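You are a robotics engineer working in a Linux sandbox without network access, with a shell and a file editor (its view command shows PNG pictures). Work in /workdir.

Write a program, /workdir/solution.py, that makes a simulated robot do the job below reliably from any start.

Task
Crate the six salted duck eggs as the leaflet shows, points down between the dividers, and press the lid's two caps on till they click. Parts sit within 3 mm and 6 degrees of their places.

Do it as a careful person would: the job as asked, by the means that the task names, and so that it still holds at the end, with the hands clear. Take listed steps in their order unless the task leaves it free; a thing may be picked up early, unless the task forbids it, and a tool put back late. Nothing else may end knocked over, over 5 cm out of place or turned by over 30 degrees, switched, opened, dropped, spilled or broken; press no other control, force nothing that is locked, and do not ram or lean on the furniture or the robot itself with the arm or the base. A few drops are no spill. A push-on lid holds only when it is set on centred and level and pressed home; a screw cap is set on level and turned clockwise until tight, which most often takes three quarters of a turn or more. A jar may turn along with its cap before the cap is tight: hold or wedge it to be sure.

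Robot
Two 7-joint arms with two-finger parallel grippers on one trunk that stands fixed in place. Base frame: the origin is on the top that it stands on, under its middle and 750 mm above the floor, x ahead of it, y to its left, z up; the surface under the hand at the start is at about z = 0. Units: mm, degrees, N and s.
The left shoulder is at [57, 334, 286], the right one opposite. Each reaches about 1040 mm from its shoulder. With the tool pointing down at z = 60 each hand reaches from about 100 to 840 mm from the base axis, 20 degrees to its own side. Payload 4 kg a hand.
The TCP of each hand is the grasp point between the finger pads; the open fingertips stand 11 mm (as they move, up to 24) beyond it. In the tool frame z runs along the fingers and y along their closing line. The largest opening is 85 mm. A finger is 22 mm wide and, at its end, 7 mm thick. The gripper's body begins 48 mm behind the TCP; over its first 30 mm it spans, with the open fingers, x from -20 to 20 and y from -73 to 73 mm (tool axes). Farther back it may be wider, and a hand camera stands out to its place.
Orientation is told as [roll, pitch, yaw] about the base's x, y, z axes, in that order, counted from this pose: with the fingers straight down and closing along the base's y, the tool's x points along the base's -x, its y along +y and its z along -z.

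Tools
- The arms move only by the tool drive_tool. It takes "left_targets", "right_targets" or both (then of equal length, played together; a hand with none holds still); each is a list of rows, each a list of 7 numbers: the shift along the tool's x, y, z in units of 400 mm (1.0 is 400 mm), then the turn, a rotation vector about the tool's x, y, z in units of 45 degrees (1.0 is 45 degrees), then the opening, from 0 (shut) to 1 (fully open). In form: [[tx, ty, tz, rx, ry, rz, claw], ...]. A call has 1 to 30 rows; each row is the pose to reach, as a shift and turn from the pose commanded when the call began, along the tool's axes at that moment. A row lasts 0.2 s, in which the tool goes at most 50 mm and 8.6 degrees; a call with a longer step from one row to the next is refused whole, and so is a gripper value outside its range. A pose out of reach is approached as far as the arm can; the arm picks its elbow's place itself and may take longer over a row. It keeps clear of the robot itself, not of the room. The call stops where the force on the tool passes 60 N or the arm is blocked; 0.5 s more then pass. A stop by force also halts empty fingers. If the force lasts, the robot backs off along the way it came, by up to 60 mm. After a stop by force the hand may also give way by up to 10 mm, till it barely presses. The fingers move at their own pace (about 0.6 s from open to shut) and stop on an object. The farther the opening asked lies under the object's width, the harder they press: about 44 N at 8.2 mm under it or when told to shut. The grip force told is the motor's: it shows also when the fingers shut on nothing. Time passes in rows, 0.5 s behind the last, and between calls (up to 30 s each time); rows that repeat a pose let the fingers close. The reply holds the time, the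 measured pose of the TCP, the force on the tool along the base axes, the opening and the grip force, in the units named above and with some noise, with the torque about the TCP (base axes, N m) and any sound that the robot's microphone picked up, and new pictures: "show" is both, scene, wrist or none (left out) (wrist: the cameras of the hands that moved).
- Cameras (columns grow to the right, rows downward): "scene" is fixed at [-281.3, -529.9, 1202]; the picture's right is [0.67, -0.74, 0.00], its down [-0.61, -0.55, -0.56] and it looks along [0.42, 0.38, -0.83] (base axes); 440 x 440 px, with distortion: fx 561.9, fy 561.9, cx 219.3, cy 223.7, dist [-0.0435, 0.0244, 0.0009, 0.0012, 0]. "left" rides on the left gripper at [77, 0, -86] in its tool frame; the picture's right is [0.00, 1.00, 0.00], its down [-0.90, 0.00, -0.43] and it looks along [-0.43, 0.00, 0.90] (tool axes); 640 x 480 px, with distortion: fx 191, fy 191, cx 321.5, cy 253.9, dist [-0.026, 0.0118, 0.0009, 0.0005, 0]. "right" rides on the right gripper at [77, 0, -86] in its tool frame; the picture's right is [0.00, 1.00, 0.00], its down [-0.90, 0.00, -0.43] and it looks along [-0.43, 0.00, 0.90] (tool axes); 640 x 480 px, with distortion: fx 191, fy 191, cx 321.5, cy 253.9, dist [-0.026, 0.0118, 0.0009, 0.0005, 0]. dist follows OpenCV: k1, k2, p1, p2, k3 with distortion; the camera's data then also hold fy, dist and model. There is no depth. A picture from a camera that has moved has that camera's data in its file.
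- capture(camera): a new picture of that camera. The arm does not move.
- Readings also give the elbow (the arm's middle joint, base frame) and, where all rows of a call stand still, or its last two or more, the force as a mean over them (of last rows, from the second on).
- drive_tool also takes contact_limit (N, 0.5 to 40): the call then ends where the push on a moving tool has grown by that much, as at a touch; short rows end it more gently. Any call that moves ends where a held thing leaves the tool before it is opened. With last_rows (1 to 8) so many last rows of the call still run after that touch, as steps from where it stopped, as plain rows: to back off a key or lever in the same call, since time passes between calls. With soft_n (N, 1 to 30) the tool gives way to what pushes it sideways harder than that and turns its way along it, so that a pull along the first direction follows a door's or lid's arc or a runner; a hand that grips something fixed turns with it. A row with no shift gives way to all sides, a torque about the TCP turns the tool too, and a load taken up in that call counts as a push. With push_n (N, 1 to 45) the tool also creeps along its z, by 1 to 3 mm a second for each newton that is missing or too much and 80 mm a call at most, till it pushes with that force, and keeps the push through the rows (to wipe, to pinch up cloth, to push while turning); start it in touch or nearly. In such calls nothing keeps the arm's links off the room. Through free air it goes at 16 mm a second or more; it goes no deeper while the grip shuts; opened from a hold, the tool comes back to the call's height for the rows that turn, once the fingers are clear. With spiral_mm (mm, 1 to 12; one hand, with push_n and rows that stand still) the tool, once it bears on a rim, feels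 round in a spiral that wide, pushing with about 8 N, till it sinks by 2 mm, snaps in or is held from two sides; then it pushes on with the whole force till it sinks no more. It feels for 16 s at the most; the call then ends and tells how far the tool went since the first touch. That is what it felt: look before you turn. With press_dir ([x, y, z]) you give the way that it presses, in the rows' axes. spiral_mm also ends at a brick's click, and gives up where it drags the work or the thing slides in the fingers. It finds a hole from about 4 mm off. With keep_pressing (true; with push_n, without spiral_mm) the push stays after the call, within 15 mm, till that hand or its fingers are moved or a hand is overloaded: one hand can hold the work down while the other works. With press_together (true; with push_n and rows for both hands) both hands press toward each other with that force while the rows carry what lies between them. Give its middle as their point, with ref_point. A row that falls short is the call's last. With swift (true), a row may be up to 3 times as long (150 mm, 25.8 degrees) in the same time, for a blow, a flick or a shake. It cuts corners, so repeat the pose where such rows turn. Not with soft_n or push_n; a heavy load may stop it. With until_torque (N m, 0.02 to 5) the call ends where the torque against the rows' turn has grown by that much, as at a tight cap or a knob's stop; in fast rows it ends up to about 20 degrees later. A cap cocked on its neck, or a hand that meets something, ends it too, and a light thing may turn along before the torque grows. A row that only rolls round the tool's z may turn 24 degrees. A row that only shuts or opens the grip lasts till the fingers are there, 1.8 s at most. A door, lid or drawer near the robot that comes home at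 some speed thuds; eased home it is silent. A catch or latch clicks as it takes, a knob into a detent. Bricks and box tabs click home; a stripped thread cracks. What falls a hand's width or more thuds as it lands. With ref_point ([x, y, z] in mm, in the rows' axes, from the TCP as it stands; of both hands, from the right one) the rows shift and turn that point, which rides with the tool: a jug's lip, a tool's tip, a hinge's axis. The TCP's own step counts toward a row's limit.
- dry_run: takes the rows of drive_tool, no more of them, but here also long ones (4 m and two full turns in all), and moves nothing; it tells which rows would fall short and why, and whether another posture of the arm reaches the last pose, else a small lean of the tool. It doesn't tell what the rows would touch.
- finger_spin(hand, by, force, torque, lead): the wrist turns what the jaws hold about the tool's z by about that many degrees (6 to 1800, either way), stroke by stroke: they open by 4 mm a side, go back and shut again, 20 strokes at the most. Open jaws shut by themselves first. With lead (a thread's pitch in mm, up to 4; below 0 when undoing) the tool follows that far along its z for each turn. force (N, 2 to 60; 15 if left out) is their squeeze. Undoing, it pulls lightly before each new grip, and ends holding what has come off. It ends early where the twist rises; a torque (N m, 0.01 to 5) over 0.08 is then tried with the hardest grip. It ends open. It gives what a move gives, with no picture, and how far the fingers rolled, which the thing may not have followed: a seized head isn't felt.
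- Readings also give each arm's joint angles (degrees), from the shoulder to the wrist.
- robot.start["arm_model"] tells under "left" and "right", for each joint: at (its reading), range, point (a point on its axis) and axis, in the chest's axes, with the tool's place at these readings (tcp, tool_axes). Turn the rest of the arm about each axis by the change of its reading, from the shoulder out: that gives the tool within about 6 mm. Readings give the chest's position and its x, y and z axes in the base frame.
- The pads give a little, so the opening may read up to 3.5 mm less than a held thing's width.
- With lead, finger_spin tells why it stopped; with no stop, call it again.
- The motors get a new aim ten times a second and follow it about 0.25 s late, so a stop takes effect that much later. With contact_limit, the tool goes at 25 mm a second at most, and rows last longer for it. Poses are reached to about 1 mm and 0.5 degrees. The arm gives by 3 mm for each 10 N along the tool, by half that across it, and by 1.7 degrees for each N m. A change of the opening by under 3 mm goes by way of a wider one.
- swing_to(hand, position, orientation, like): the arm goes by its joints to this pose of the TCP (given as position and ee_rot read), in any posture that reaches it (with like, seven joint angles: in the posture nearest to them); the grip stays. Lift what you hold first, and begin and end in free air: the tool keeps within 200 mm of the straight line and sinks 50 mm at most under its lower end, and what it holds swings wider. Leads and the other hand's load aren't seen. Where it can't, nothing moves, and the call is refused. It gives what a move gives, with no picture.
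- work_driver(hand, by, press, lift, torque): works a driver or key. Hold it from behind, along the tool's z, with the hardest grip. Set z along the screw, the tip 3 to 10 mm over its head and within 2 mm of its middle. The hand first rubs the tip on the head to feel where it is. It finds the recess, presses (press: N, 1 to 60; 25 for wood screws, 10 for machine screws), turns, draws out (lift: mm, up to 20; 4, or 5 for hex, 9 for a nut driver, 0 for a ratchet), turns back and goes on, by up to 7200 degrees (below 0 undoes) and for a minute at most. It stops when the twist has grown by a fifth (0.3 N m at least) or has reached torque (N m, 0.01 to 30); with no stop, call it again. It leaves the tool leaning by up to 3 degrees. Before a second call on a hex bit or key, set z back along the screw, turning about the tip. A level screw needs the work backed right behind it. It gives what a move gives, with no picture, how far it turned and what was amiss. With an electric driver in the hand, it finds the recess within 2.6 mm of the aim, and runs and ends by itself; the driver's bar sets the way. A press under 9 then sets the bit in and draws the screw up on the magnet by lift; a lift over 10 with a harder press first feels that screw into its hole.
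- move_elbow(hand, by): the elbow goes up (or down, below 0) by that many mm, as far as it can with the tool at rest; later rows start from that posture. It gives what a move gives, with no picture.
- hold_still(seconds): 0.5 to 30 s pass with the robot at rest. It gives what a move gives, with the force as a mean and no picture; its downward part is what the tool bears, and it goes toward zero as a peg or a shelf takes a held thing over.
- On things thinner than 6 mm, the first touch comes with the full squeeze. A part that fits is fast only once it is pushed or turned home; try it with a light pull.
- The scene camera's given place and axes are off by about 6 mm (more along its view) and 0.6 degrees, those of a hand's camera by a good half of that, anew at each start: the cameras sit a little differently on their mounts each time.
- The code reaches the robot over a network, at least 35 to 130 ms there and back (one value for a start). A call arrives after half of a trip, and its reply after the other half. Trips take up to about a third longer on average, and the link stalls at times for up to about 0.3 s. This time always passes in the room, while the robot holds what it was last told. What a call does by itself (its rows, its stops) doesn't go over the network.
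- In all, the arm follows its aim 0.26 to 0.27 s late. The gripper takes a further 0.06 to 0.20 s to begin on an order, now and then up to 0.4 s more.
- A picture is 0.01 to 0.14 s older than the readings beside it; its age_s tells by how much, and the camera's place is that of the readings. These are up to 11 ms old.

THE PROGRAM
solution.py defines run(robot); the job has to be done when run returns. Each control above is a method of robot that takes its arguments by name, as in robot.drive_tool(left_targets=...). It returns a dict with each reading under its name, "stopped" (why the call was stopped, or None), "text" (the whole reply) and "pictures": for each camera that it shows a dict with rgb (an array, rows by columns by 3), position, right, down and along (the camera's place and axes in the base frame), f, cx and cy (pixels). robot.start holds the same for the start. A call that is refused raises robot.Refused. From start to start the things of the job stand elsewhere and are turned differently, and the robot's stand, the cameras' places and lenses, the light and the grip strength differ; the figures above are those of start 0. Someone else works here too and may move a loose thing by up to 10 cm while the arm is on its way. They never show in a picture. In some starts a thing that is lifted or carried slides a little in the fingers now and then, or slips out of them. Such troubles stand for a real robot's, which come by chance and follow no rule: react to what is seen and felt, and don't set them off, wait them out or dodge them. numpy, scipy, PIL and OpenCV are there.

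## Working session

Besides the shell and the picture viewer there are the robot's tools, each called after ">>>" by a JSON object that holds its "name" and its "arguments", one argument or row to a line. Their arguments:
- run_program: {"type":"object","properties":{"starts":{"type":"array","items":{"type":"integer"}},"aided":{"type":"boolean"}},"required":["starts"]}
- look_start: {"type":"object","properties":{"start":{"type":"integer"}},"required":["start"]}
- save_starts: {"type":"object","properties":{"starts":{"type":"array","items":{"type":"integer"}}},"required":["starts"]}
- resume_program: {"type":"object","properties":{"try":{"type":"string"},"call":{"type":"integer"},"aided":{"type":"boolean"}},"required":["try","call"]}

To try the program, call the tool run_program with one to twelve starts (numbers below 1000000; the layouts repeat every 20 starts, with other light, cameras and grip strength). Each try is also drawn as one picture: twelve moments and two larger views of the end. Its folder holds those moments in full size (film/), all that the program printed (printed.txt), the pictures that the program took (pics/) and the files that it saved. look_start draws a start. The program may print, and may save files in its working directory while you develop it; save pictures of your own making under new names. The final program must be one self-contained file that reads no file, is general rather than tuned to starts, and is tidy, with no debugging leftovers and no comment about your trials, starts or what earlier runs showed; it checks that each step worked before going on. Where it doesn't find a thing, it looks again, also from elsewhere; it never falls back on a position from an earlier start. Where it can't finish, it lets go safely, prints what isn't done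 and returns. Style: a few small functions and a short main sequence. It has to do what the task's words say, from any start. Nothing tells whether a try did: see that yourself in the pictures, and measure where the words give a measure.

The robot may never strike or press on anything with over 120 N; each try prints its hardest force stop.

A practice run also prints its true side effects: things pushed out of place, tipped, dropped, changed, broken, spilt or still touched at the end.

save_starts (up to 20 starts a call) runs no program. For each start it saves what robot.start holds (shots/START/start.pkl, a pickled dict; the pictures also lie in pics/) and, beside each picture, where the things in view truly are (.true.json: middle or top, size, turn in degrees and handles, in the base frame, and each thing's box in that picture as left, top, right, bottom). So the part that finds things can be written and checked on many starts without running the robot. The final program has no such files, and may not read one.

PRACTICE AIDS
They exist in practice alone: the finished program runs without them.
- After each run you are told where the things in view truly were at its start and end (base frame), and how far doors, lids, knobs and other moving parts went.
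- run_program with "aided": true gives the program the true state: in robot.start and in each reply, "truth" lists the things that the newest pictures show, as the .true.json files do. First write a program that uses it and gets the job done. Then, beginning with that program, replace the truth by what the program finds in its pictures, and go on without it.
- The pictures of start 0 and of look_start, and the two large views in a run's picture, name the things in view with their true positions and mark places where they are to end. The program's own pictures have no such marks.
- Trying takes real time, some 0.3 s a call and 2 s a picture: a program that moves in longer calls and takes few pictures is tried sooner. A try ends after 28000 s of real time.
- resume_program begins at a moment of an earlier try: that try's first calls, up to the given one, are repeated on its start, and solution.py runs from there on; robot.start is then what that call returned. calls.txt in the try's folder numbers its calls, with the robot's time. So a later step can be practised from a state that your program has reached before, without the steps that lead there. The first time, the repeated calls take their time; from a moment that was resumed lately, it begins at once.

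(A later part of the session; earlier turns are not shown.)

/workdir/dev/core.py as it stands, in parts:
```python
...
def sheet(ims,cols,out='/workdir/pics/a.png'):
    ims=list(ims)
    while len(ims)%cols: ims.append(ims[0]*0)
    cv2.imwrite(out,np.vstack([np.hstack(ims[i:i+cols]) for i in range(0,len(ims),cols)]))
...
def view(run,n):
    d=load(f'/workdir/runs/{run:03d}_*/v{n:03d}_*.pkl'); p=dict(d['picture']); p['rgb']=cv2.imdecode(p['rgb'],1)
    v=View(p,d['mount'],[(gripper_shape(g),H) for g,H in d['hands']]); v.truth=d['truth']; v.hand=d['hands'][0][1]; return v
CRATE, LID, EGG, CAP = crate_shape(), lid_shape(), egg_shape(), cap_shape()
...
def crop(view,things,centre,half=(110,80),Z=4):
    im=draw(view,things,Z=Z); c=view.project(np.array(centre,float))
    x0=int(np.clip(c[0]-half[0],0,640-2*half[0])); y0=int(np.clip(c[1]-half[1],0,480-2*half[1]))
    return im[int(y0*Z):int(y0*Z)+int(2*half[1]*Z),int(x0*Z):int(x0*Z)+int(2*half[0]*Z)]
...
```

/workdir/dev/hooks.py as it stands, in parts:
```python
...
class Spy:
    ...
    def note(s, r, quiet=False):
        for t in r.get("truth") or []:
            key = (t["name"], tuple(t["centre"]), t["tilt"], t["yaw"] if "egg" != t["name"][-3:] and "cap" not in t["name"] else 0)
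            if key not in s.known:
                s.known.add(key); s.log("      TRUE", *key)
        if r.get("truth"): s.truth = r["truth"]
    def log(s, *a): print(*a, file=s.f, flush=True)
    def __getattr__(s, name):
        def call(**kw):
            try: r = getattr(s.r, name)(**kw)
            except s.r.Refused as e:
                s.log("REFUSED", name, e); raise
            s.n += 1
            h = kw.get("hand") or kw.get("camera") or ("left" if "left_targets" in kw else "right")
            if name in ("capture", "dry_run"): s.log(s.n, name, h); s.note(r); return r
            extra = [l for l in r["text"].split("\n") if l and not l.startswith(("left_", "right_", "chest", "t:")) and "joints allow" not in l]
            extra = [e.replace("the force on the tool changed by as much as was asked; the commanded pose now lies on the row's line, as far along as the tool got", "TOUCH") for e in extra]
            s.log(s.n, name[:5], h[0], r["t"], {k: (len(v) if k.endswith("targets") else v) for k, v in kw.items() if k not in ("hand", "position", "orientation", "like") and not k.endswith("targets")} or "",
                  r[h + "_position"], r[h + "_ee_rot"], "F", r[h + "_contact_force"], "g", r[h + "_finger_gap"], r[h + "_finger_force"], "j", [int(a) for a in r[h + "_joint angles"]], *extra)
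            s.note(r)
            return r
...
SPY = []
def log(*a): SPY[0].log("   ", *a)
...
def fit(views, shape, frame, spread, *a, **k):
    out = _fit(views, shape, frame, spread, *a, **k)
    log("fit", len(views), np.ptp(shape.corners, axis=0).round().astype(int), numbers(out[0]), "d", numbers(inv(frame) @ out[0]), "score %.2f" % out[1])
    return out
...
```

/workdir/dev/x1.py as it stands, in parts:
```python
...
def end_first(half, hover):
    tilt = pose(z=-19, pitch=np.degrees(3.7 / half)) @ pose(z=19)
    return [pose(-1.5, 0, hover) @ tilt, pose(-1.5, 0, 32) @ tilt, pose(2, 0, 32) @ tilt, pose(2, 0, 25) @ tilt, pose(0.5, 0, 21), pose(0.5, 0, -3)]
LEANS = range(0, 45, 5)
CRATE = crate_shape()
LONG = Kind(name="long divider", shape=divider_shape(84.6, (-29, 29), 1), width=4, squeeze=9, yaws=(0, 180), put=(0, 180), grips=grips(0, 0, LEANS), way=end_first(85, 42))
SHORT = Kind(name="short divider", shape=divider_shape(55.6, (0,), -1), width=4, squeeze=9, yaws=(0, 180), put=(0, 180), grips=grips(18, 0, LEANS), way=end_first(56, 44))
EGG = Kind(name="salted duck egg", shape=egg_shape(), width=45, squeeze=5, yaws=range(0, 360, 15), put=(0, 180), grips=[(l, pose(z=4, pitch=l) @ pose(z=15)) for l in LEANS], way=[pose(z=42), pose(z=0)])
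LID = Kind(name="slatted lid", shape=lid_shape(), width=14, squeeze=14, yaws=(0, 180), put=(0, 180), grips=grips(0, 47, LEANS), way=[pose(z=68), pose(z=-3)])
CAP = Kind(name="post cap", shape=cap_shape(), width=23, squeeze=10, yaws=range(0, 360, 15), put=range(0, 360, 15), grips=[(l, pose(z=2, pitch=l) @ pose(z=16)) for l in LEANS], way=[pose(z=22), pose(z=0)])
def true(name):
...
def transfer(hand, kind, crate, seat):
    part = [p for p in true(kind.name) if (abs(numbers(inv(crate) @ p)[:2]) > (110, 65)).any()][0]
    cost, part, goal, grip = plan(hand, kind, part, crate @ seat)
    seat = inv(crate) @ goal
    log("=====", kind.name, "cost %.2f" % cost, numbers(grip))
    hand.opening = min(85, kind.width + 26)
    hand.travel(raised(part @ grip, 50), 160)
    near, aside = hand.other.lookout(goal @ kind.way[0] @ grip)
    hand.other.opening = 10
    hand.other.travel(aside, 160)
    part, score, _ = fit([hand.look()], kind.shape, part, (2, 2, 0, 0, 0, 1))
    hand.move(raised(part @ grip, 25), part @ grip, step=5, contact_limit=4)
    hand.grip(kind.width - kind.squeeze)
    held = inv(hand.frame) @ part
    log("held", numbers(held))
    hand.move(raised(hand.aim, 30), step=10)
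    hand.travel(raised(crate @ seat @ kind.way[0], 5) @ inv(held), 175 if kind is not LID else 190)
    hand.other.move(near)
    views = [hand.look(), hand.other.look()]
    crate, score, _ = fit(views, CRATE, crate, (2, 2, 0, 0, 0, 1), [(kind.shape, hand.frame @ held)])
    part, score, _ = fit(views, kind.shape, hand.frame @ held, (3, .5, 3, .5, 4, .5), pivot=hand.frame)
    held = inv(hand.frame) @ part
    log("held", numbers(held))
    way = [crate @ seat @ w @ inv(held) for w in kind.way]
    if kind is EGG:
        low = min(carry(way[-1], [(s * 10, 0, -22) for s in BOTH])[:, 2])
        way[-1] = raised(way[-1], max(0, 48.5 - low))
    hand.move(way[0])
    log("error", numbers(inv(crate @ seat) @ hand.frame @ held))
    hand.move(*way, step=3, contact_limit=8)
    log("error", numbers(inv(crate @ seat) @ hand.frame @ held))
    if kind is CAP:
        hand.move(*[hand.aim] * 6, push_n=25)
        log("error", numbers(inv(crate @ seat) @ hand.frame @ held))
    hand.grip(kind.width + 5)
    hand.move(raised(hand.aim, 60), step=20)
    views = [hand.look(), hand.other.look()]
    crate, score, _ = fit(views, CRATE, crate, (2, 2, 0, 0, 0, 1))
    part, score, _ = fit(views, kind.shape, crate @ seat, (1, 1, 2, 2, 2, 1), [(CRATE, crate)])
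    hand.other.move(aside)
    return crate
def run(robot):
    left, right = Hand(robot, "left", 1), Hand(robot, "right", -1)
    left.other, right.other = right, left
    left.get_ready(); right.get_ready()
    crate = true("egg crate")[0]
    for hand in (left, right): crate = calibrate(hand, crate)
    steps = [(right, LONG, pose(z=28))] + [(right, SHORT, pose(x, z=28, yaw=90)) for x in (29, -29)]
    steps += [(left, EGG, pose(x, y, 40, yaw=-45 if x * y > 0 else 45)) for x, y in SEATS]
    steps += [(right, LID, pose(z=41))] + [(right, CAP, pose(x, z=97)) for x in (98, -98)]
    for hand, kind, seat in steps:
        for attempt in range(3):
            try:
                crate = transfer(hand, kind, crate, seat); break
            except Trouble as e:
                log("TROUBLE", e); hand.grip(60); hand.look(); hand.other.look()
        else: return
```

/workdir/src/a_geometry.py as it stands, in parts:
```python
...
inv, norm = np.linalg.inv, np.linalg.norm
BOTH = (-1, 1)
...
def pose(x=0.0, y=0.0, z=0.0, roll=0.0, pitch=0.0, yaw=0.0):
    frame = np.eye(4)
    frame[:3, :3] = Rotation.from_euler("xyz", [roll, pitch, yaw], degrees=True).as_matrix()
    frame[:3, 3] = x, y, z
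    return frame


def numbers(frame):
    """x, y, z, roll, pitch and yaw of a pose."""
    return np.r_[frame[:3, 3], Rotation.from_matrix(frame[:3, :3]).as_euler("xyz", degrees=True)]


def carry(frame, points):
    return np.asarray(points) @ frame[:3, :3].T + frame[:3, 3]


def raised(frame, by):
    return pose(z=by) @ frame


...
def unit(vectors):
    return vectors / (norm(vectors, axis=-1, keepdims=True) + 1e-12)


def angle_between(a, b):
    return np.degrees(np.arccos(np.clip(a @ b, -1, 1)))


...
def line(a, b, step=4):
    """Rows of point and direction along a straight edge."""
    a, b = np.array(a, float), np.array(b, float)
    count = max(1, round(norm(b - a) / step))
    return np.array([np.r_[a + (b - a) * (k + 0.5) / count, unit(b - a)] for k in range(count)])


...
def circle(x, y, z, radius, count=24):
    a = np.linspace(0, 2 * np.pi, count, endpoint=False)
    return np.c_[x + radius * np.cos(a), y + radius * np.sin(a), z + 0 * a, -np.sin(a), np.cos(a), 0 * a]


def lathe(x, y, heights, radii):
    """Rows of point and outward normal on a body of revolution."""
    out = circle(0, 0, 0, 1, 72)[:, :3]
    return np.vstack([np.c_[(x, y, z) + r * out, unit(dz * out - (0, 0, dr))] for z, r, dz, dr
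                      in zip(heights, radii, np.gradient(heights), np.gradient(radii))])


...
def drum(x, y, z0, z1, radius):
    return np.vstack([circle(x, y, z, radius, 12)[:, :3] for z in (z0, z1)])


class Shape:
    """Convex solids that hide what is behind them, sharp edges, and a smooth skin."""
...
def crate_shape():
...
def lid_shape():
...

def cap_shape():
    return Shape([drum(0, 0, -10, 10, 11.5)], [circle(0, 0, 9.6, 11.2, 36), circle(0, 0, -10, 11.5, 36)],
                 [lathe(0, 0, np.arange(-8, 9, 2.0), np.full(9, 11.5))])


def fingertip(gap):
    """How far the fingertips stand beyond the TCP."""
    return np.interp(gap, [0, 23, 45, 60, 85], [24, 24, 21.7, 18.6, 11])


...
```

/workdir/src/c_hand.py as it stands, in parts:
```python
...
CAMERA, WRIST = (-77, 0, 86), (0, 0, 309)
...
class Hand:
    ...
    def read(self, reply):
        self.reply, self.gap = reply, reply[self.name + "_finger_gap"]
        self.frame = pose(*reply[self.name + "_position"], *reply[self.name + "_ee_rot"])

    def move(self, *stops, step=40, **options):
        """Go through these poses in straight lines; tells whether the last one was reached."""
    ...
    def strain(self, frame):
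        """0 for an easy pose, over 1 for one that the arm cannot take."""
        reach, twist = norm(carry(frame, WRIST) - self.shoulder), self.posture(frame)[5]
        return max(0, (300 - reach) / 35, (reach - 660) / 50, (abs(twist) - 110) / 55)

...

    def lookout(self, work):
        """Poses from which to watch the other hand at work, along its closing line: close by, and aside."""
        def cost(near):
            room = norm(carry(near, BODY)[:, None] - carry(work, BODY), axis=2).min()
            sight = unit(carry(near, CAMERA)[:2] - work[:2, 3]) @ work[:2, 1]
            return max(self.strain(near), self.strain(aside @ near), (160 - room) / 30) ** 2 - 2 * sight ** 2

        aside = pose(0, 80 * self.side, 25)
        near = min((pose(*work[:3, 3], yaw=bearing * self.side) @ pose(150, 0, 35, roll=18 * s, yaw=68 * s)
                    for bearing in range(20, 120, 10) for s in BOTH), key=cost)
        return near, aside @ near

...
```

```bash
cd /workdir; tail -n +16 runs/010_start0/log.txt | grep -E "=====|error|held|TROUBLE|stopped|reach|sound|click|thud|TRUE egg crate|fit 2 \[[^2]" | sed -E 's/ j \[[^]]*\]//' | cut -c1-200 | head -150
```

```text
2 move_ l 3.8 {'by': 200} [358.7, 329.6, 199.8] [0.0, -0.1, 0.1] F [0.8, 0.8, -1.1] g 85.3 0.1 left hand out of reach, approached as far as the arm can: row 1
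5 move_ r 13.6 {'by': 200} [360.2, -329.3, 200.9] [0.0, -0.1, 0.0] F [-0.3, 0.4, 0.3] g 85.1 0.1 right hand out of reach, approached as far as the arm can: row 1
    ===== long divider cost 1.09 [ 4.2  0.  25.5  0.  10.   0. ]
    held [  0.3   0.1 -26.2   0.2 -10.    0. ]
    fit 2 [169   4  35] [281.8  41.6  76.2  -0.1   2.2 -94.4] d [ 0.7  0.1  1.3 -0.2 -0.1 -0. ] score 0.64
    held [  0.7   0.3 -24.9  -0.  -10.1  -0. ]
    error [-0.5 -0.3 42.1  0.   2.5 -0. ]
34 drive r 84.2 {'contact_limit': 8} [281.4, 36.1, 55.7] [0.1, 10.0, -94.7] F [0.4, 0.2, -0.1] g 4.0 39.9 stopped in row 21 (right hand): TOUCH
      TRUE egg crate (281.0, 40.0, 51.0) 0 -95.0
    error [ 0.8  0.9  3.1  0.1 -0.1 -0. ]
    fit 2 [169   4  35] [281.6  40.1  30.8  -0.   -0.3 -94.6] d [-0.6  0.5  2.8 -0.  -0.3  0.2] score 0.58
    ===== short divider cost 1.21 [22.2  0.  25.5  0.  10.   0. ]
    held [-17.5   0.5 -29.   -0.   -9.9   0.1]
    fit 2 [111   4  35] [278.3  11.   77.7   0.1   3.7 175.2] d [-0.1  0.4  0.9  0.1 -0.1  0. ] score 0.66
    held [-17.8   0.9 -28.1   0.1 -10.    0.1]
    error [ 0.5 -0.8 44.2  0.1  3.6 -0.3]
52 drive r 115.3 {'contact_limit': 8} [256.2, 11.5, 53.9] [0.0, 9.9, 175.4] F [0.1, -0.2, 2.1] g 4.1 40.2 stopped in row 21 (right hand): TOUCH
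      TRUE egg crate (280.0, 39.0, 51.0) 0 -95.0
    error [ 0.1  1.4  1.2  0.1 -0.1  0.1]
    fit 2 [111   4  35] [278.9   9.3  30.5  -0.3   0.3 175.5] d [-1.6  0.1  2.5 -0.3  0.3  0.2] score 0.57
    ===== short divider cost 2.80 [33.4  0.  25.5  0.  40.   0. ]
    held [ -9.7  -0.  -40.6   0.  -40.1   0.1]
    fit 2 [111   4  35] [280.1  67.1  77.9  -0.2   3.1 174.3] d [ 0.3  1.2  1.1  0.  -0.7 -1. ] score 0.55
    held [-10.2   1.2 -39.6   0.9 -40.8  -1.2]
    error [-0.1  0.7 44.4 -0.2  3.8 -0.1]
69 drive r 142.2 {'contact_limit': 8} [248.9, 70.3, 54.5] [0.0, 41.0, 176.1] F [-0.4, -0.2, 0.1] g 4.3 40.3 stopped in row 22 (right hand): TOUCH
      TRUE egg crate (279.0, 39.0, 51.0) 0 -94.0
    error [-0.4  0.1  3.3  0.1  0.2 -0.1]
    fit 2 [111   4  35] [282.1  67.5  30.5   0.1  -0.2 176.1] d [-1.2 -0.3  2.5  0.1 -0.2  0.4] score 0.64
    ===== salted duck egg cost 1.99 [ 5.1  0.  18.1  0.  20.   0. ]
    held [  0.    0.7 -19.6  -0.1 -19.9  -0.1]
    fit 2 [45 45 62] [251.6  99.6  86.5  -0.3   2.2  40.6] d [ 0.4 -0.5  0.9 -0.3  1.9  0. ] score 0.75
    held [  0.    0.2 -18.6  -0.4 -18.   -0. ]
    error [-0.3  0.  41.9 -0.2 -0.2  0. ]
    error [ 0.6 -1.4 16.5 -0.2 -0.1  0. ]
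    fit 2 [45 45 62] [252.2  96.7  43.6  -1.2  -0.5  40.7] d [-2.5 -0.3  3.6 -1.2 -0.5 -0. ] score 0.79
    ===== salted duck egg cost 2.99 [ 3.9  0.  18.5  0.  15.   0. ]
    held [ -0.   -0.1 -18.5  -0.1 -15.    0.3]
    fit 2 [45 45 62] [311.3  93.4  88.5  -0.2   2.9 130.8] d [ 0.1  0.2  1.1 -0.   2.9 -0. ] score 0.78
    held [ -0.2   0.  -17.4  -0.1 -12.1   0.3]
    error [ 0.4 -0.8 42.5 -0.1 -0.1  0.1]
    error [ 0.1 -0.  12.7  0.2 -0.2  0. ]
    fit 2 [45 45 62] [312.3  92.7  43.5  -5.   -1.4 130.9] d [-1.4  0.9  3.5 -5.  -1.4 -0. ] score 0.75
    ===== salted duck egg cost 0.63 [ 1.3  0.  18.9  0.   5.   0. ]
    held [  1.    0.6 -19.7   0.1  -5.    0.1]
    fit 2 [45 45 62] [248.7  40.7  86.8  -0.5   2.7 131.1] d [-0.7 -0.8  0.5 -0.3  2.7  0. ] score 0.81
    held [  0.3  -0.2 -19.2  -0.2  -2.3   0.1]
    error [ 0.1  0.1 41.2  0.1  0.  -0. ]
    error [ 0.  -0.4 11.8  0.1  0.  -0. ]
    fit 2 [45 45 62] [250.2  38.   42.5   2.3  -5.8 130.9] d [-2.7  0.9  2.5  2.3 -5.8  0. ] score 0.56
    ===== salted duck egg cost 0.70 [ 1.3  0.  18.9  0.   5.   0. ]
    held [  0.5   0.3 -18.8  -0.2  -5.    0.1]
    fit 2 [45 45 62] [307.6  36.8  87.3  -0.1   2.5 131.1] d [-0.5 -0.3  0.6 -0.2  2.4  0. ] score 0.69
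    held [ -0.   -0.  -18.2  -0.4  -2.6   0.1]
    error [-0.2  0.7 41.3 -0.1  0.   0.3]
    error [-0.7 -1.2 13.2 -0.1  0.   0.3]
    fit 2 [45 45 62] [307.7  35.6  43.2  -4.8  -5.9 130.9] d [-0.6  0.7  3.2 -4.8 -5.9 -0. ] score 0.72
    ===== salted duck egg cost 0.02 [ 0.  0. 19.  0.  0.  0.]
    held [  0.8   0.1 -18.7   0.2   0.1   0.1]
    fit 2 [45 45 62] [245.5 -18.7  88.4  -0.    1.8 130.8] d [-0.4 -0.8  0.4 -0.3  1.8 -0. ] score 0.69
    held [  0.4  -0.7 -18.3  -0.1   1.9   0.1]
    error [-0.6  0.5 42.7  0.1  0.4  0. ]
    error [ 1.8 -1.2 12.3 -0.  -0.2  0. ]
    fit 2 [45 45 62] [244.6 -18.1  42.4  -1.1   1.8 130.9] d [-0.5  1.2  2.4 -1.1  1.8 -0. ] score 0.71
    ===== salted duck egg cost 0.09 [ 0.  0. 19.  0.  0.  0.]
    held [ -0.5  -0.7 -19.   -0.    0.1  -0.2]
    fit 2 [45 45 62] [300.9 -20.3  86.1   0.4   2.2  40.7] d [-0.3  0.6  0.1  0.3  2.2 -0. ] score 0.62
    held [ -0.8  -0.  -18.9   0.3   2.3  -0.2]
    error [-0.3 -0.3 42.3 -0.1 -0.1 -0.2]
    error [ 1.1 -0.3 13.1 -0.1 -0.1 -0.2]
    fit 2 [45 45 62] [303.8 -23.5  43.4   3.4  -3.2  41. ] d [-1.3 -2.1  3.4  3.4 -3.2  0. ] score 0.73
    ===== slatted lid cost 0.10 [ 0.  0. 71.  0.  0.  0.]
    held [ -0.1   0.2 -71.5  -0.1   0.3  -0. ]
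    held [  0.5   0.5 -70.6  -0.3   0.3  -0.2]
    error [-0.4 -0.  68.5 -0.   0.2 -0.1]
189 drive r 336.2 {'contact_limit': 8} [277.5, 39.8, 112.3] [0.1, 0.0, -94.1] F [0.1, -0.5, 0.3] g 13.8 43.5 stopped in row 25 (right hand): TOUCH
      TRUE egg crate (278.0, 40.0, 51.0) 0 -94.0
    error [-0.7 -0.3  0.7 -0.2  0.3 -0.1]
    ===== post cap cost 1.74 [ 4.1  0.  17.5  0.  15.   0. ]
    held [ -0.3   0.9 -17.4  -0.  -14.8   0.1]
    held [  2.2   1.5 -20.    0.3 -16.7   0.1]
    error [-1.1  0.2 22.   0.   0.1  0.3]
    error [ 0.4  1.3 -0.9  0.  -0.1  0.2]
      TRUE egg crate (279.0, 40.0, 51.0) 0 -94.0
    error [-0.7  1.4 -3.   0.3  0.4  0.3]
    ===== post cap cost 0.95 [ 2.8  0.  17.8  0.  10.   0. ]
    held [  0.1  -0.3 -18.1  -0.2 -10.1   0.2]
    held [  0.5   0.6 -17.3   0.  -14.8   0.2]
    error [-0.5  0.5 21.9 -0.  -0.3 -0.1]
225 drive r 398.9 {'contact_limit': 8} [283.5, 140.0, 129.3] [0.1, 14.9, -109.0] F [0.3, -0.3, 1.1] g 22.6 37.0 stopped in row 6 (right hand): TOUCH
    error [ 1.2  0.4 15.5  0.2  0.1 -0.1]
    error [-7.7 -0.2  6.9  0.5  0.7  0. ]
227 drive r 402.7  [285.5, 148.9, 120.5] [0.4, 15.6, -108.8] F [-0.2, 0.6, 0.2] g 27.8 0.0 heard: thud
```

```bash
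cd /workdir; sed -n '/===== salted/,$p' runs/010_start0/log.txt | sed -E 's/ j \[[^]]*\]//' | cut -c1-170 | head -62; grep "TRUE salted" runs/010_start0/log.txt | grep -E ", 4[2-5].0\)"; sed -n '/===== post cap cost 1.74/,$p' runs/010_start0/log.txt | sed -E 's/ j \[[^]]*\]//' | cut -c1-170 | grep -v -E "capture|drive l"
```

```text
    ===== salted duck egg cost 1.99 [ 5.1  0.  18.1  0.  20.   0. ]
75 drive l 149.7  [226.8, 388.9, 108.9] [0.0, 19.9, 56.0] F [0.1, -0.1, 0.1] g 71.6 0.0
76 drive r 153.4  [284.7, -124.1, 158.5] [-18.0, 0.1, -148.0] F [-0.3, -0.3, -0.4] g 9.9 0.0
77 capture left
    fit 1 [45 45 62] [225.1 383.3  40.    0.    0.   56. ] d [-0.5 -0.5  0.   0.   0.  -0. ] score 0.90
78 drive l 156.5 {'contact_limit': 4} [229.9, 388.4, 58.2] [0.0, 19.8, 56.1] F [0.0, -0.3, -0.3] g 71.6 0.0
79 drive l 158.4  [229.4, 388.4, 58.4] [0.1, 19.9, 56.1] F [-0.6, 1.0, -0.2] g 45.2 21.3
      TRUE salted duck egg (226.0, 383.0, 40.0) 1 0
      TRUE salted duck egg (219.0, 283.0, 40.0) 0 0
      TRUE salted duck egg (311.0, 378.0, 40.0) 0 0
      TRUE salted duck egg (304.0, 278.0, 40.0) 0 0
      TRUE salted duck egg (395.0, 372.0, 40.0) 0 0
      TRUE salted duck egg (389.0, 273.0, 40.0) 0 0
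      TRUE egg board (322.0, 327.0, 15.0) 0 -94.0
    held [  0.    0.7 -19.6  -0.1 -19.9  -0.1]
80 drive l 159.8  [228.7, 387.9, 87.5] [0.1, 19.8, 56.1] F [0.0, -1.1, -0.6] g 45.2 21.0
      TRUE salted duck egg (225.0, 383.0, 69.0) 1 0
81 drive l 163.2  [256.6, 103.6, 103.9] [0.1, 20.2, 40.7] F [0.5, 0.8, -1.1] g 45.2 21.2
      TRUE salted duck egg (252.0, 100.0, 86.0) 1 0
82 drive r 164.5  [282.9, -47.0, 136.3] [-18.0, -0.1, -147.9] F [-0.6, 0.3, 0.5] g 9.9 0.0
83 capture left
84 capture right
    fit 2 [220 130 101] [279.1  38.5   0.    0.    0.  -94.3] d [-0.1  0.3  0.   0.   0.  -0. ] score 0.83
    fit 2 [45 45 62] [251.6  99.6  86.5  -0.3   2.2  40.6] d [ 0.4 -0.5  0.9 -0.3  1.9  0. ] score 0.75
    held [  0.    0.2 -18.6  -0.4 -18.   -0. ]
85 drive l 165.6  [258.2, 101.9, 99.6] [0.2, 17.8, 40.8] F [-0.3, -0.3, -0.4] g 45.2 21.4
      TRUE salted duck egg (254.0, 98.0, 81.0) 2 0
    error [-0.3  0.  41.9 -0.2 -0.2  0. ]
86 drive l 168.4 {'contact_limit': 8} [259.8, 101.4, 74.2] [0.2, 17.9, 40.8] F [0.0, 0.0, -1.2] g 45.2 21.2
      TRUE salted duck egg (255.0, 98.0, 56.0) 2 0
    error [ 0.6 -1.4 16.5 -0.2 -0.1  0. ]
87 drive l 169.6  [260.3, 101.1, 74.4] [0.2, 17.9, 40.8] F [0.8, 0.2, -0.4] g 50.6 0.0
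      TRUE salted duck egg (253.0, 98.0, 44.0) 9 0
88 drive l 170.9  [260.2, 100.9, 134.0] [0.1, 17.8, 40.8] F [-0.6, -0.1, -0.9] g 50.6 0.0
89 capture left
90 capture right
    fit 2 [220 130 101] [279.   38.6   0.    0.    0.  -94.3] d [-0.  -0.1  0.   0.   0.  -0. ] score 0.81
    fit 2 [45 45 62] [252.2  96.7  43.6  -1.2  -0.5  40.7] d [-2.5 -0.3  3.6 -1.2 -0.5 -0. ] score 0.79
91 drive r 172.4  [283.8, -127.0, 160.7] [-18.0, 0.1, -148.0] F [0.4, -0.5, -0.1] g 9.9 0.1
    ===== salted duck egg cost 2.99 [ 3.9  0.  18.5  0.  15.   0. ]
92 drive l 175.3  [222.1, 282.6, 108.4] [0.0, 14.9, -3.9] F [0.8, -0.7, 0.0] g 71.6 0.1
93 drive r 179.8  [283.8, -130.4, 160.5] [17.8, 0.0, -32.0] F [-0.7, -0.4, 0.3] g 9.9 0.0
94 capture left
    fit 1 [45 45 62] [219. 283.  40.   0.   0.  -4.] d [-0.  0.  0.  0.  0. -0.] score 0.80
95 drive l 182.8 {'contact_limit': 4} [223.9, 282.8, 57.9] [0.0, 15.0, -4.3] F [-0.3, 1.1, 0.5] g 71.6 0.1
96 drive l 184.1  [223.8, 282.8, 57.9] [0.0, 15.0, -4.3] F [0.1, -0.6, -0.4] g 45.4 21.5
      TRUE salted duck egg (389.0, 272.0, 40.0) 0 0
    held [ -0.   -0.1 -18.5  -0.1 -15.    0.3]
97 drive l 185.5  [223.3, 282.6, 88.6] [0.0, 14.9, -4.3] F [-0.3, 0.2, -1.0] g 45.4 20.9
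      TRUE salted duck egg (219.0, 283.0, 71.0) 0 0
98 drive l 190.7  [308.2, 97.0, 105.3] [-0.2, 15.0, 130.5] F [0.6, 0.3, -1.4] g 45.4 21.5
      TRUE salted duck egg (311.0, 94.0, 88.0) 1 0
99 drive r 191.9  [285.1, -50.2, 135.5] [17.7, 0.0, -32.1] F [-0.6, 0.7, -0.3] g 9.9 0.1
100 capture left
101 capture right
    fit 2 [220 130 101] [279.4  38.8   0.    0.    0.  -94.4] d [-0.2  0.4  0.   0.   0.  -0. ] score 0.77
    fit 2 [45 45 62] [311.3  93.4  88.5  -0.2   2.9 130.8] d [ 0.1  0.2  1.1 -0.   2.9 -0. ] score 0.78
    held [ -0.2   0.  -17.4  -0.1 -12.1   0.3]
102 drive l 193.0  [311.1, 98.1, 99.5] [-0.1, 12.0, 130.4] F [0.0, -0.7, -0.8] g 45.4 21.2
      TRUE salted duck egg (314.0, 96.0, 82.0) 3 0
    error [ 0.4 -0.8 42.5 -0.1 -0.1  0.1]
103 drive l 195.8 {'contact_limit': 8} [310.8, 97.4, 69.7] [0.2, 11.9, 130.4] F [0.4, 0.2, -0.3] g 45.4 21.3
      TRUE salted duck egg (253.0, 98.0, 44.0) 9 0
      TRUE salted duck egg (252.0, 98.0, 44.0) 9 0
      TRUE salted duck egg (312.0, 93.0, 44.0) 8 0
      TRUE salted duck egg (250.0, 39.0, 44.0) 13 0
      TRUE salted duck egg (308.0, 35.0, 44.0) 8 0
      TRUE salted duck egg (251.0, 39.0, 44.0) 13 0
      TRUE salted duck egg (245.0, -18.0, 43.0) 6 0
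      TRUE salted duck egg (305.0, -24.0, 44.0) 13 0
      TRUE salted duck egg (304.0, -23.0, 44.0) 10 0
      TRUE salted duck egg (251.0, 98.0, 44.0) 9 0
      TRUE salted duck egg (311.0, 94.0, 44.0) 8 0
      TRUE salted duck egg (307.0, 36.0, 44.0) 8 0
      TRUE salted duck egg (244.0, -17.0, 43.0) 6 0
      TRUE salted duck egg (304.0, -22.0, 44.0) 10 0
      TRUE salted duck egg (312.0, 94.0, 44.0) 8 0
      TRUE salted duck egg (308.0, 36.0, 44.0) 8 0
      TRUE salted duck egg (245.0, -17.0, 43.0) 6 0
      TRUE salted duck egg (309.0, 37.0, 44.0) 8 0
      TRUE salted duck egg (305.0, -22.0, 44.0) 10 0
    ===== post cap cost 1.74 [ 4.1  0.  17.5  0.  15.   0. ]
195 drive r 345.0  [253.0, -332.6, 86.9] [-0.1, 15.3, -29.9] F [-0.5, -0.5, 0.4] g 49.3 0.0
    fit 1 [23 23 20] [ 249.7 -330.4   18.     0.     0.   -30. ] d [-0.1 -0.5  0.   0.   0.  -0. ] score 0.76
198 drive r 351.5 {'contact_limit': 4} [253.2, -333.6, 34.6] [0.0, 15.2, -30.0] F [0.5, -0.3, -0.4] g 49.3 0.0
199 drive r 352.9  [253.3, -333.6, 34.8] [0.0, 14.8, -30.1] F [0.4, -0.9, -0.2] g 22.4 36.3
      TRUE post cap (249.0, -331.0, 18.0) 0 0
    held [ -0.3   0.9 -17.4  -0.  -14.8   0.1]
200 drive r 354.3  [252.9, -333.7, 65.4] [0.0, 14.8, -30.0] F [-0.5, 0.1, 0.0] g 22.4 36.0
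      TRUE post cap (249.0, -331.0, 48.0) 0 0
201 drive r 359.6  [266.2, -58.0, 140.2] [0.3, 14.8, -154.3] F [1.0, 0.9, 0.1] g 22.4 36.7
      TRUE post cap (271.0, -56.0, 123.0) 0 0
    fit 2 [220 130 101] [277.7  38.8   0.    0.    0.  -94. ] d [0.6 0.2 0.  0.  0.  0.1] score 0.26
    fit 2 [23 23 20] [ 269.6  -58.1  120.3    0.6   -1.9 -154.3] d [ 1.7  0.6 -3.1  0.3 -1.9 -0. ] score 0.63
    held [  2.2   1.5 -20.    0.3 -16.7   0.1]
205 drive r 362.1  [268.0, -59.0, 138.8] [-0.3, 16.8, -153.8] F [0.7, 1.0, 0.1] g 22.4 36.4
      TRUE post cap (273.0, -57.0, 122.0) 2 0
    error [-1.1  0.2 22.   0.   0.1  0.3]
206 drive r 364.5 {'contact_limit': 8} [267.2, -60.6, 115.9] [-0.3, 16.6, -153.9] F [-2.4, -1.4, -0.4] g 22.4 36.3
      TRUE salted duck egg (312.0, 94.0, 44.0) 8 0
      TRUE salted duck egg (308.0, 36.0, 44.0) 8 0
      TRUE salted duck egg (245.0, -17.0, 43.0) 6 0
      TRUE post cap (272.0, -58.0, 99.0) 2 0
    error [ 0.4  1.3 -0.9  0.  -0.1  0.2]
207 drive r 366.3 {'push_n': 25} [268.1, -60.2, 113.8] [0.0, 17.1, -153.7] F [-6.6, -7.2, 21.1] g 22.4 36.1 heard: snap
      TRUE egg crate (279.0, 40.0, 51.0) 0 -94.0
      TRUE salted duck egg (309.0, 37.0, 44.0) 8 0
      TRUE salted duck egg (305.0, -22.0, 44.0) 10 0
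      TRUE long divider (279.0, 40.0, 30.0) 0 86.0
      TRUE short divider (277.0, 11.0, 30.0) 0 86.0
      TRUE short divider (281.0, 69.0, 30.0) 0 86.0
      TRUE slatted lid (279.0, 41.0, 76.0) 0 -94.0
      TRUE post cap (273.0, -58.0, 98.0) 0 0
    error [-0.7  1.4 -3.   0.3  0.4  0.3]
208 drive r 367.9  [268.1, -60.2, 113.7] [0.1, 17.2, -153.7] F [0.8, 0.1, 0.5] g 28.5 0.0
209 drive r 369.2  [269.4, -59.8, 166.1] [-0.3, 16.6, -154.3] F [0.5, -0.2, 0.5] g 28.5 0.0
    fit 2 [220 130 101] [278.8  41.4   0.    0.    0.  -93.6] d [-2.6  1.   0.   0.   0.   0.4] score 0.27
    fit 2 [23 23 20] [ 272.3  -58.4   96.3    0.1   -0.8 -153.6] d [ 1.2  1.6 -0.7  0.1 -0.8 -0. ] score 0.80
    ===== post cap cost 0.95 [ 2.8  0.  17.8  0.  10.   0. ]
213 drive r 377.2  [297.2, -352.6, 85.2] [0.3, 10.2, 44.7] F [-0.4, 0.0, 1.2] g 49.3 0.1
    fit 1 [23 23 20] [ 294.6 -355.2   18.     0.     0.    45. ] d [-0.4  0.2  0.   0.   0.   0. ] score 0.82
216 drive r 383.5 {'contact_limit': 4} [296.6, -352.9, 35.9] [0.2, 10.1, 44.8] F [-0.5, -0.3, -0.2] g 49.3 0.0
217 drive r 384.9  [296.6, -352.9, 35.8] [0.2, 10.1, 44.8] F [0.1, 0.3, 0.7] g 22.6 36.7
    held [  0.1  -0.3 -18.1  -0.2 -10.1   0.2]
218 drive r 386.0  [296.8, -352.7, 66.3] [0.2, 10.1, 44.8] F [-0.2, -0.5, 0.0] g 22.6 37.4
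      TRUE post cap (295.0, -354.0, 49.0) 0 0
219 drive r 392.8  [353.6, 55.2, 174.3] [0.3, 10.1, -140.7] F [0.4, -0.2, 0.5] g 22.6 37.2
      TRUE post cap (356.0, 57.0, 157.0) 0 0
220 drive r 394.7  [282.5, 137.2, 143.4] [0.0, 10.1, -109.0] F [-0.1, 0.3, 0.4] g 22.6 37.6
      TRUE post cap (284.0, 140.0, 126.0) 0 0
      TRUE post cap (284.0, 139.0, 126.0) 0 0
    fit 2 [220 130 101] [279.   47.1   0.    0.    0.  -93.7] d [-5.7 -0.2  0.   0.   0.  -0.2] score 0.28
    fit 2 [23 23 20] [ 283.9  139.4  126.3    0.1   -4.7 -108.8] d [ 0.5  0.8  0.7  0.3 -4.7 -0.1] score 0.39
    held [  0.5   0.6 -17.3   0.  -14.8   0.2]
224 drive r 397.0  [284.2, 141.7, 135.8] [-0.1, 14.5, -109.1] F [0.1, -0.3, -0.5] g 22.6 37.3
      TRUE post cap (285.0, 146.0, 119.0) 4 0
    error [-0.5  0.5 21.9 -0.  -0.3 -0.1]
225 drive r 398.9 {'contact_limit': 8} [283.5, 140.0, 129.3] [0.1, 14.9, -109.0] F [0.3, -0.3, 1.1] g 22.6 37.0 stopped in row 6 (right hand): TOUCH
      TRUE post cap (285.0, 144.0, 112.0) 5 0
    error [ 1.2  0.4 15.5  0.2  0.1 -0.1]
226 drive r 400.7 {'push_n': 25} [285.6, 148.5, 120.7] [0.4, 15.5, -108.8] F [0.7, 0.5, 17.6] g 22.6 38.4
      TRUE post cap (287.0, 153.0, 105.0) 29 0
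    error [-7.7 -0.2  6.9  0.5  0.7  0. ]
227 drive r 402.7  [285.5, 148.9, 120.5] [0.4, 15.6, -108.8] F [-0.2, 0.6, 0.2] g 27.8 0.0 heard: thud
      TRUE post cap (288.0, 180.0, 10.0) 180 0
228 drive r 404.1  [285.6, 145.2, 170.7] [0.0, 15.0, -108.9] F [-0.4, 0.4, -0.1] g 27.8 0.0
    fit 2 [220 130 101] [279.1  46.5   0.    0.    0.  -94.1] d [ 0.5  0.1  0.   0.   0.  -0.3] score 0.28
    fit 2 [23 23 20] [ 285.5  144.2   97.1   -2.3    1.4 -109.1] d [ 0.3 -0.5  0.1 -2.3  1.4 -0. ] score 0.31
```

View /workdir/runs/010_start0/film.png

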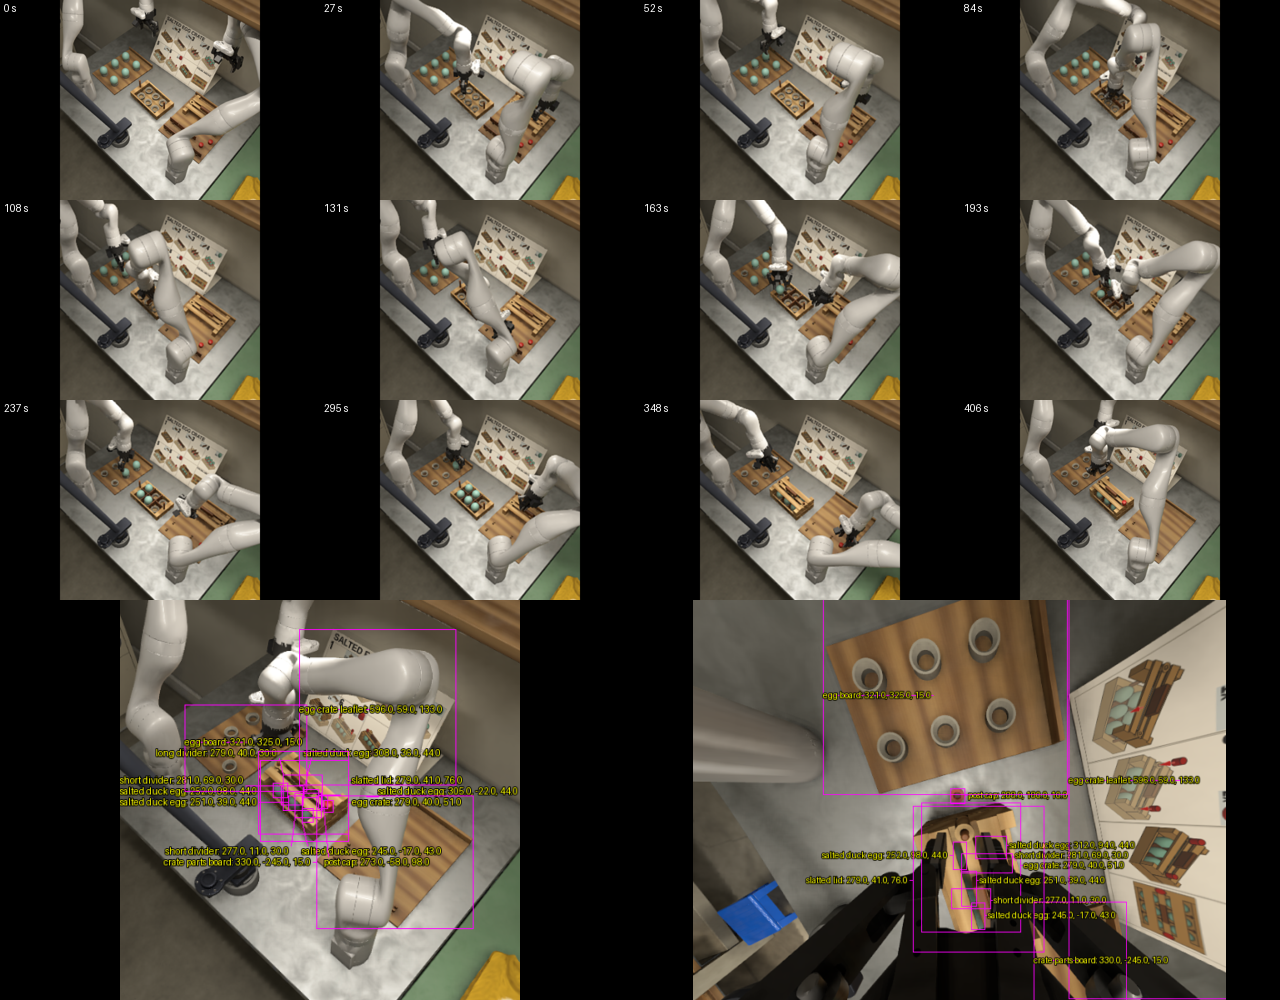

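```bash
cd /workdir; cat > dev/t3.py <<'E'
exec(open('/workdir/dev/core.py').read())
a,b=view(10,83),view(10,84)
T=a.hand@pose(0,0.2,-19,0,-19.9,0)
T,s,_=fit([a,b],EGG,T,(2,1,2,0,0,0)); print(numbers(T),s)
c,d=view(10,203),view(10,204)
C=pose(271,-56,123)
C,s,_=fit([c,d],CAP,C,(.5,.5,.5,0,0,0)); print(numbers(C),s)
L,s,_=fit([c,d],LID,pose(278,40,41,yaw=-94),(1,1,.5,0,0,1),[(CAP,C)]); print(numbers(L),s)
e,f=view(10,178),view(10,179)
h=(60,50)
sheet([crop(a,[(EGG,T)],T[:3,3],h),crop(b,[(EGG,T)],T[:3,3],h),crop(c,[(CAP,C),(LID,L)],C[:3,3],h),crop(d,[(CAP,C),(LID,L)],C[:3,3],h),
 crop(a,[],T[:3,3],(240,200),1),crop(b,[],T[:3,3],(240,200),1),crop(c,[],C[:3,3],(240,200),1),crop(d,[],C[:3,3],(240,200),1)],4)
E
sed -i 's/^e,f=.*//' dev/t3.py; python3 dev/t3.py
```

```text
[251.79  99.7   86.51   0.09   0.3   40.67] 0.7393305157361068
[270.9  -57.29 123.03   0.     0.     0.  ] 0.5357433829954397
[277.45  39.52  41.15   0.     0.   -94.06] 0.766179419928397
```

View /workdir/pics/a.png

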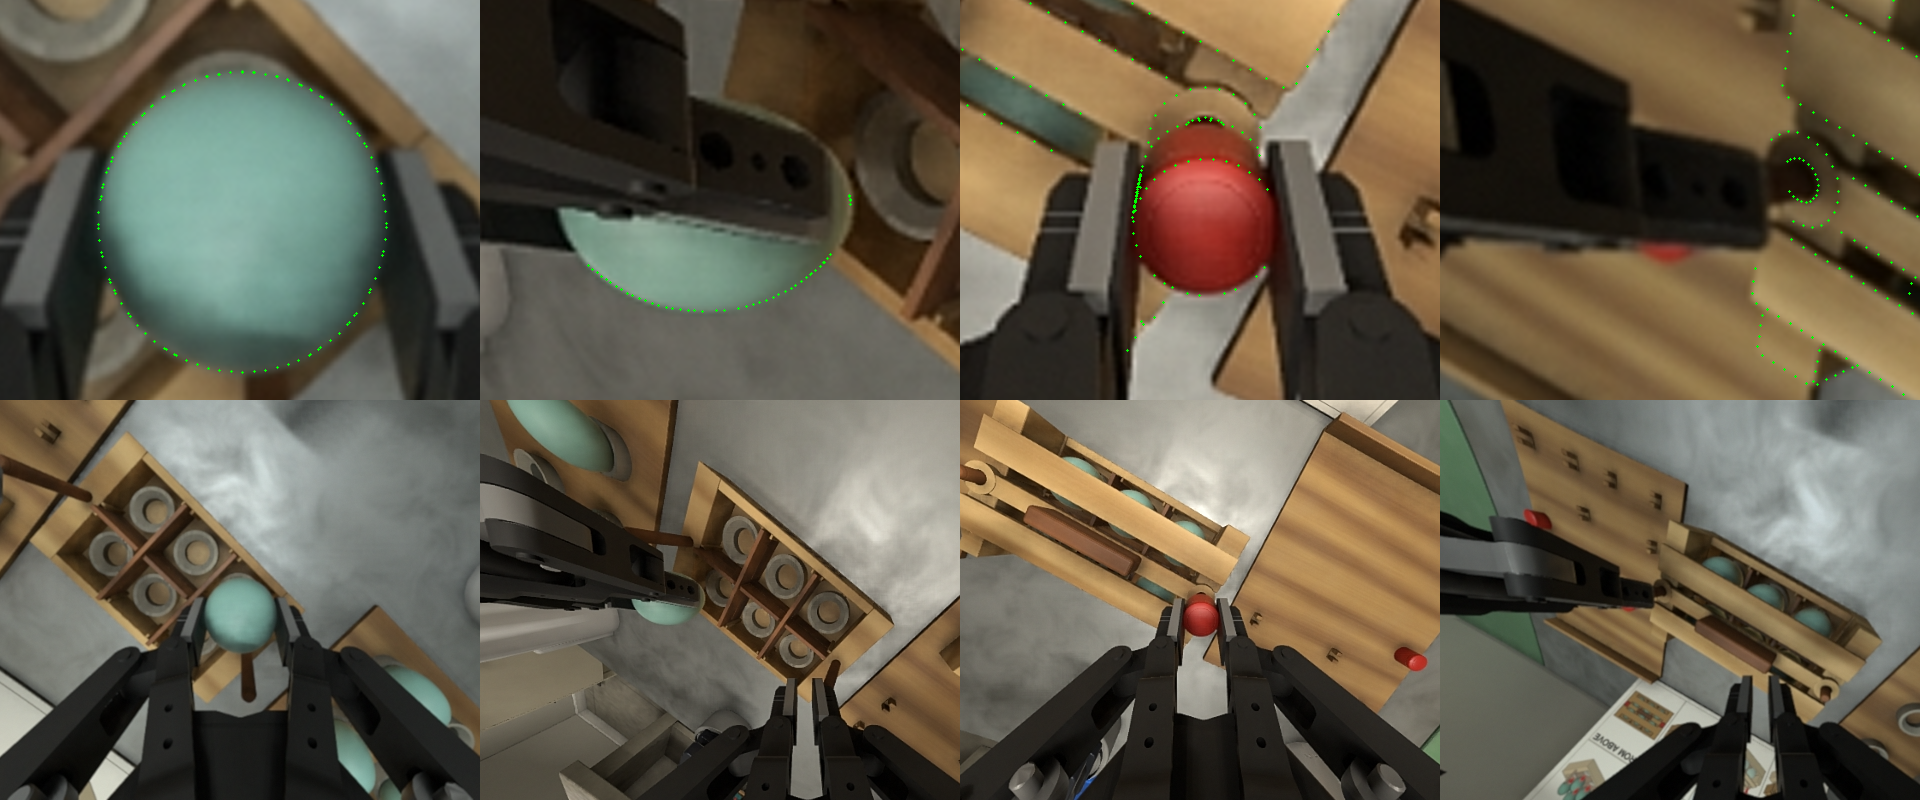

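```bash
cd /workdir; python3 - <<'E'
s=open('src/c_hand.py').read()
s=s.replace('''    def lookout(self, work):
        """Poses from which to watch the other hand at work, along its closing line: close by, and aside."""''','''    def lookout(self, work, slant):
        """Poses, close by and aside, from which to watch the other hand at that angle to its closing line."""''')
s=s.replace('''sight = unit(carry(near, CAMERA)[:2] - work[:2, 3]) @ work[:2, 1]
            return max(self.strain(near), self.strain(aside @ near), (160 - room) / 30) ** 2 - 2 * sight ** 2''','''sight = 90 - abs(angle_between(unit(carry(near, CAMERA)[:2] - work[:2, 3]), work[:2, 1]) - 90)
            return max(self.strain(near), self.strain(aside @ near), (160 - room) / 30) ** 2 + ((sight - slant) / 40) ** 2''')
open('src/c_hand.py','w').write(s)
s=open('src/a_geometry.py').read()
old=s[s.index('def cap_shape'):s.index('def fingertip')]
new='''def cap_shape():
    """A cap about its middle: open below, with a rounded shoulder."""
    arc = np.radians(np.arange(0, 91, 10))
    skin = lathe(0, 0, np.r_[-9:8:2, 8 + 2 * np.sin(arc)], np.r_[[11.5] * 9, 9.5 + 2 * np.cos(arc)])
    return Shape([drum(0, 0, -10, 8.5, 11.5)], [circle(0, 0, -10, 11.5, 48)], [skin])


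'''
open('src/a_geometry.py','w').write(s.replace(old,new))
s=open('dev/hooks.py').read()
s=s.replace('''            s.note(r)
            return r''','''            s.note(r)
            if r.get("truth") and r[h + "_finger_force"] > 4 and r[h + "_finger_gap"] > 1:
                H = pose(*r[h + "_position"], *r[h + "_ee_rot"])
                t = min((t for t in r["truth"] if "board" not in t["name"] and "crate" not in t["name"]), key=lambda t: norm(carry(H, (0, 0, -25)) - t["centre"]))
                s.log("      INHAND", t["name"], carry(inv(H), t["centre"]), t["tilt"])
            return r''')
open('dev/hooks.py','w').write(s)
s=open('dev/x1.py').read()
s=s.replace("grips=[(l, pose(z=4, pitch=l) @ pose(z=15)) for l in LEANS], way=[pose(z=42), pose(z=0)]","grips=[(l, pose(0, 0, 6.5 + 10 * np.sin(np.radians(l)), pitch=l) @ pose(z=21.7)) for l in LEANS], way=[pose(z=42), pose(z=4)]")
s=s.replace("lookout(goal @ kind.way[0] @ grip)","lookout(goal @ kind.way[0] @ grip, 65 if kind in (EGG, CAP) else 0)")
s=s.replace("z=28","z=30").replace("y, 40, yaw","y, 44, yaw").replace("z=97","z=98").replace("pose(-1.5, 0, 32)","pose(-1.5, 0, 30)").replace("pose(2, 0, 32) @ tilt, pose(2, 0, 25) @ tilt, pose(0.5, 0, 21)","pose(2, 0, 30) @ tilt, pose(2, 0, 23) @ tilt, pose(0.5, 0, 19)")
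s=s.replace('''    if kind is EGG:
        low = min(carry(way[-1], [(s * 10, 0, -22) for s in BOTH])[:, 2])
        way[-1] = raised(way[-1], max(0, 48.5 - low))
''','')
s=s.replace('''    if kind is CAP:
''','''    if kind is EGG:
        N[0] += 1
        hand.move(way[-1])
        if N[0] % 2: hand.move(raised(way[-1], -3))
        else: hand.move(raised(way[-1], -7), step=1, contact_limit=2.5)
        log("error", "AB"[1 - N[0] % 2], numbers(inv(crate @ seat) @ hand.frame @ held))
    if kind is CAP:
''')
s=s.replace("crate, score, _ = fit(views, CRATE, crate, (2, 2, 0, 0, 0, 1), [(kind.shape, hand.frame @ held)])","crate, score, _ = fit(views, CLOSED if kind is CAP else CRATE, crate, (2, 2, 0, 0, 0, 1), [(kind.shape, hand.frame @ held)])")
s=s.replace("crate, score, _ = fit(views, CRATE, crate, (2, 2, 0, 0, 0, 1))\n","crate, score, _ = fit(views, CLOSED if kind in (LID, CAP) else CRATE, crate, (2, 2, 0, 0, 0, 1))\n")
s=s.replace("(3, .5, 3, .5, 4, .5), pivot=hand.frame)","(3, .5, 3, .5, 0 if kind is EGG else 4, .5), pivot=hand.frame @ pose(z=-15))")
s=s.replace("    part, score, _ = fit(views, kind.shape, crate @ seat, (1, 1, 2, 2, 2, 1), [(CRATE, crate)])","    part, score, _ = fit(views, kind.shape, crate @ seat, (1, 1, 2, 2, 2, 1) if kind is not EGG else (0, 0, 1, 8, 8, 0), [(CRATE, crate)], pivot=crate @ seat @ pose(z=-7.5))\n    t = min(SPY[0].truth, key=lambda t: norm(part[:3, 3] - t['centre']) + 999 * (t['name'] != kind.name)); log('RESULT', kind.name, numbers(inv(crate @ seat) @ part), 'tilt %.1f' % angle_between(part[:3, 2], np.array([0, 0, 1])), 'true', carry(inv(crate @ seat), t['centre']), t['tilt'])")
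s=s.replace("CRATE = crate_shape()","""CRATE = crate_shape()
N = [0]
CLOSED = lid_shape()
CLOSED.edges[:, 2] += 41
for p in CLOSED.solids: p[:, 3] -= 41 * p[:, 2]
CLOSED.solids += CRATE.solids; CLOSED.edges = np.vstack([CLOSED.edges, CRATE.edges[:-144]]); CLOSED.skin = CRATE.skin""")
open('dev/x1.py','w').write(s)
E
cat > dev/inhand.py <<'E'
import sys,re,glob,numpy as np
for d in sys.argv[1:]:
  for f in glob.glob(f'/workdir/runs/{int(d):03d}_*/log.txt'):
    print(f); prev=None; last=''
    for l in open(f):
        l=l.rstrip(); s=re.sub(r' j \[[^]]*\]','',l).strip()
        if l[:1].isdigit(): last=s
        if '=====' in l: prev=None
        if 'INHAND' in l:
            v=np.array(re.search(r'\[(.*)\]',l).group(1).split(),float)
            if prev is not None and np.linalg.norm(v-prev)>1.7: print('  SLIDE',s,'from',prev,'|',last[:150])
            prev=v
        if re.search('TROUBLE|left the tool|thud|leant|REFUSED|error [AB]|RESULT',l) or ('out of reach' in l and 'move_' not in l): print('  ',s[:260])
E
cat src/a_geometry.py src/b_vision.py src/c_hand.py dev/x1.py dev/hooks.py > solution.py;  python3 -c "import solution"
```

```text
(no output)
```

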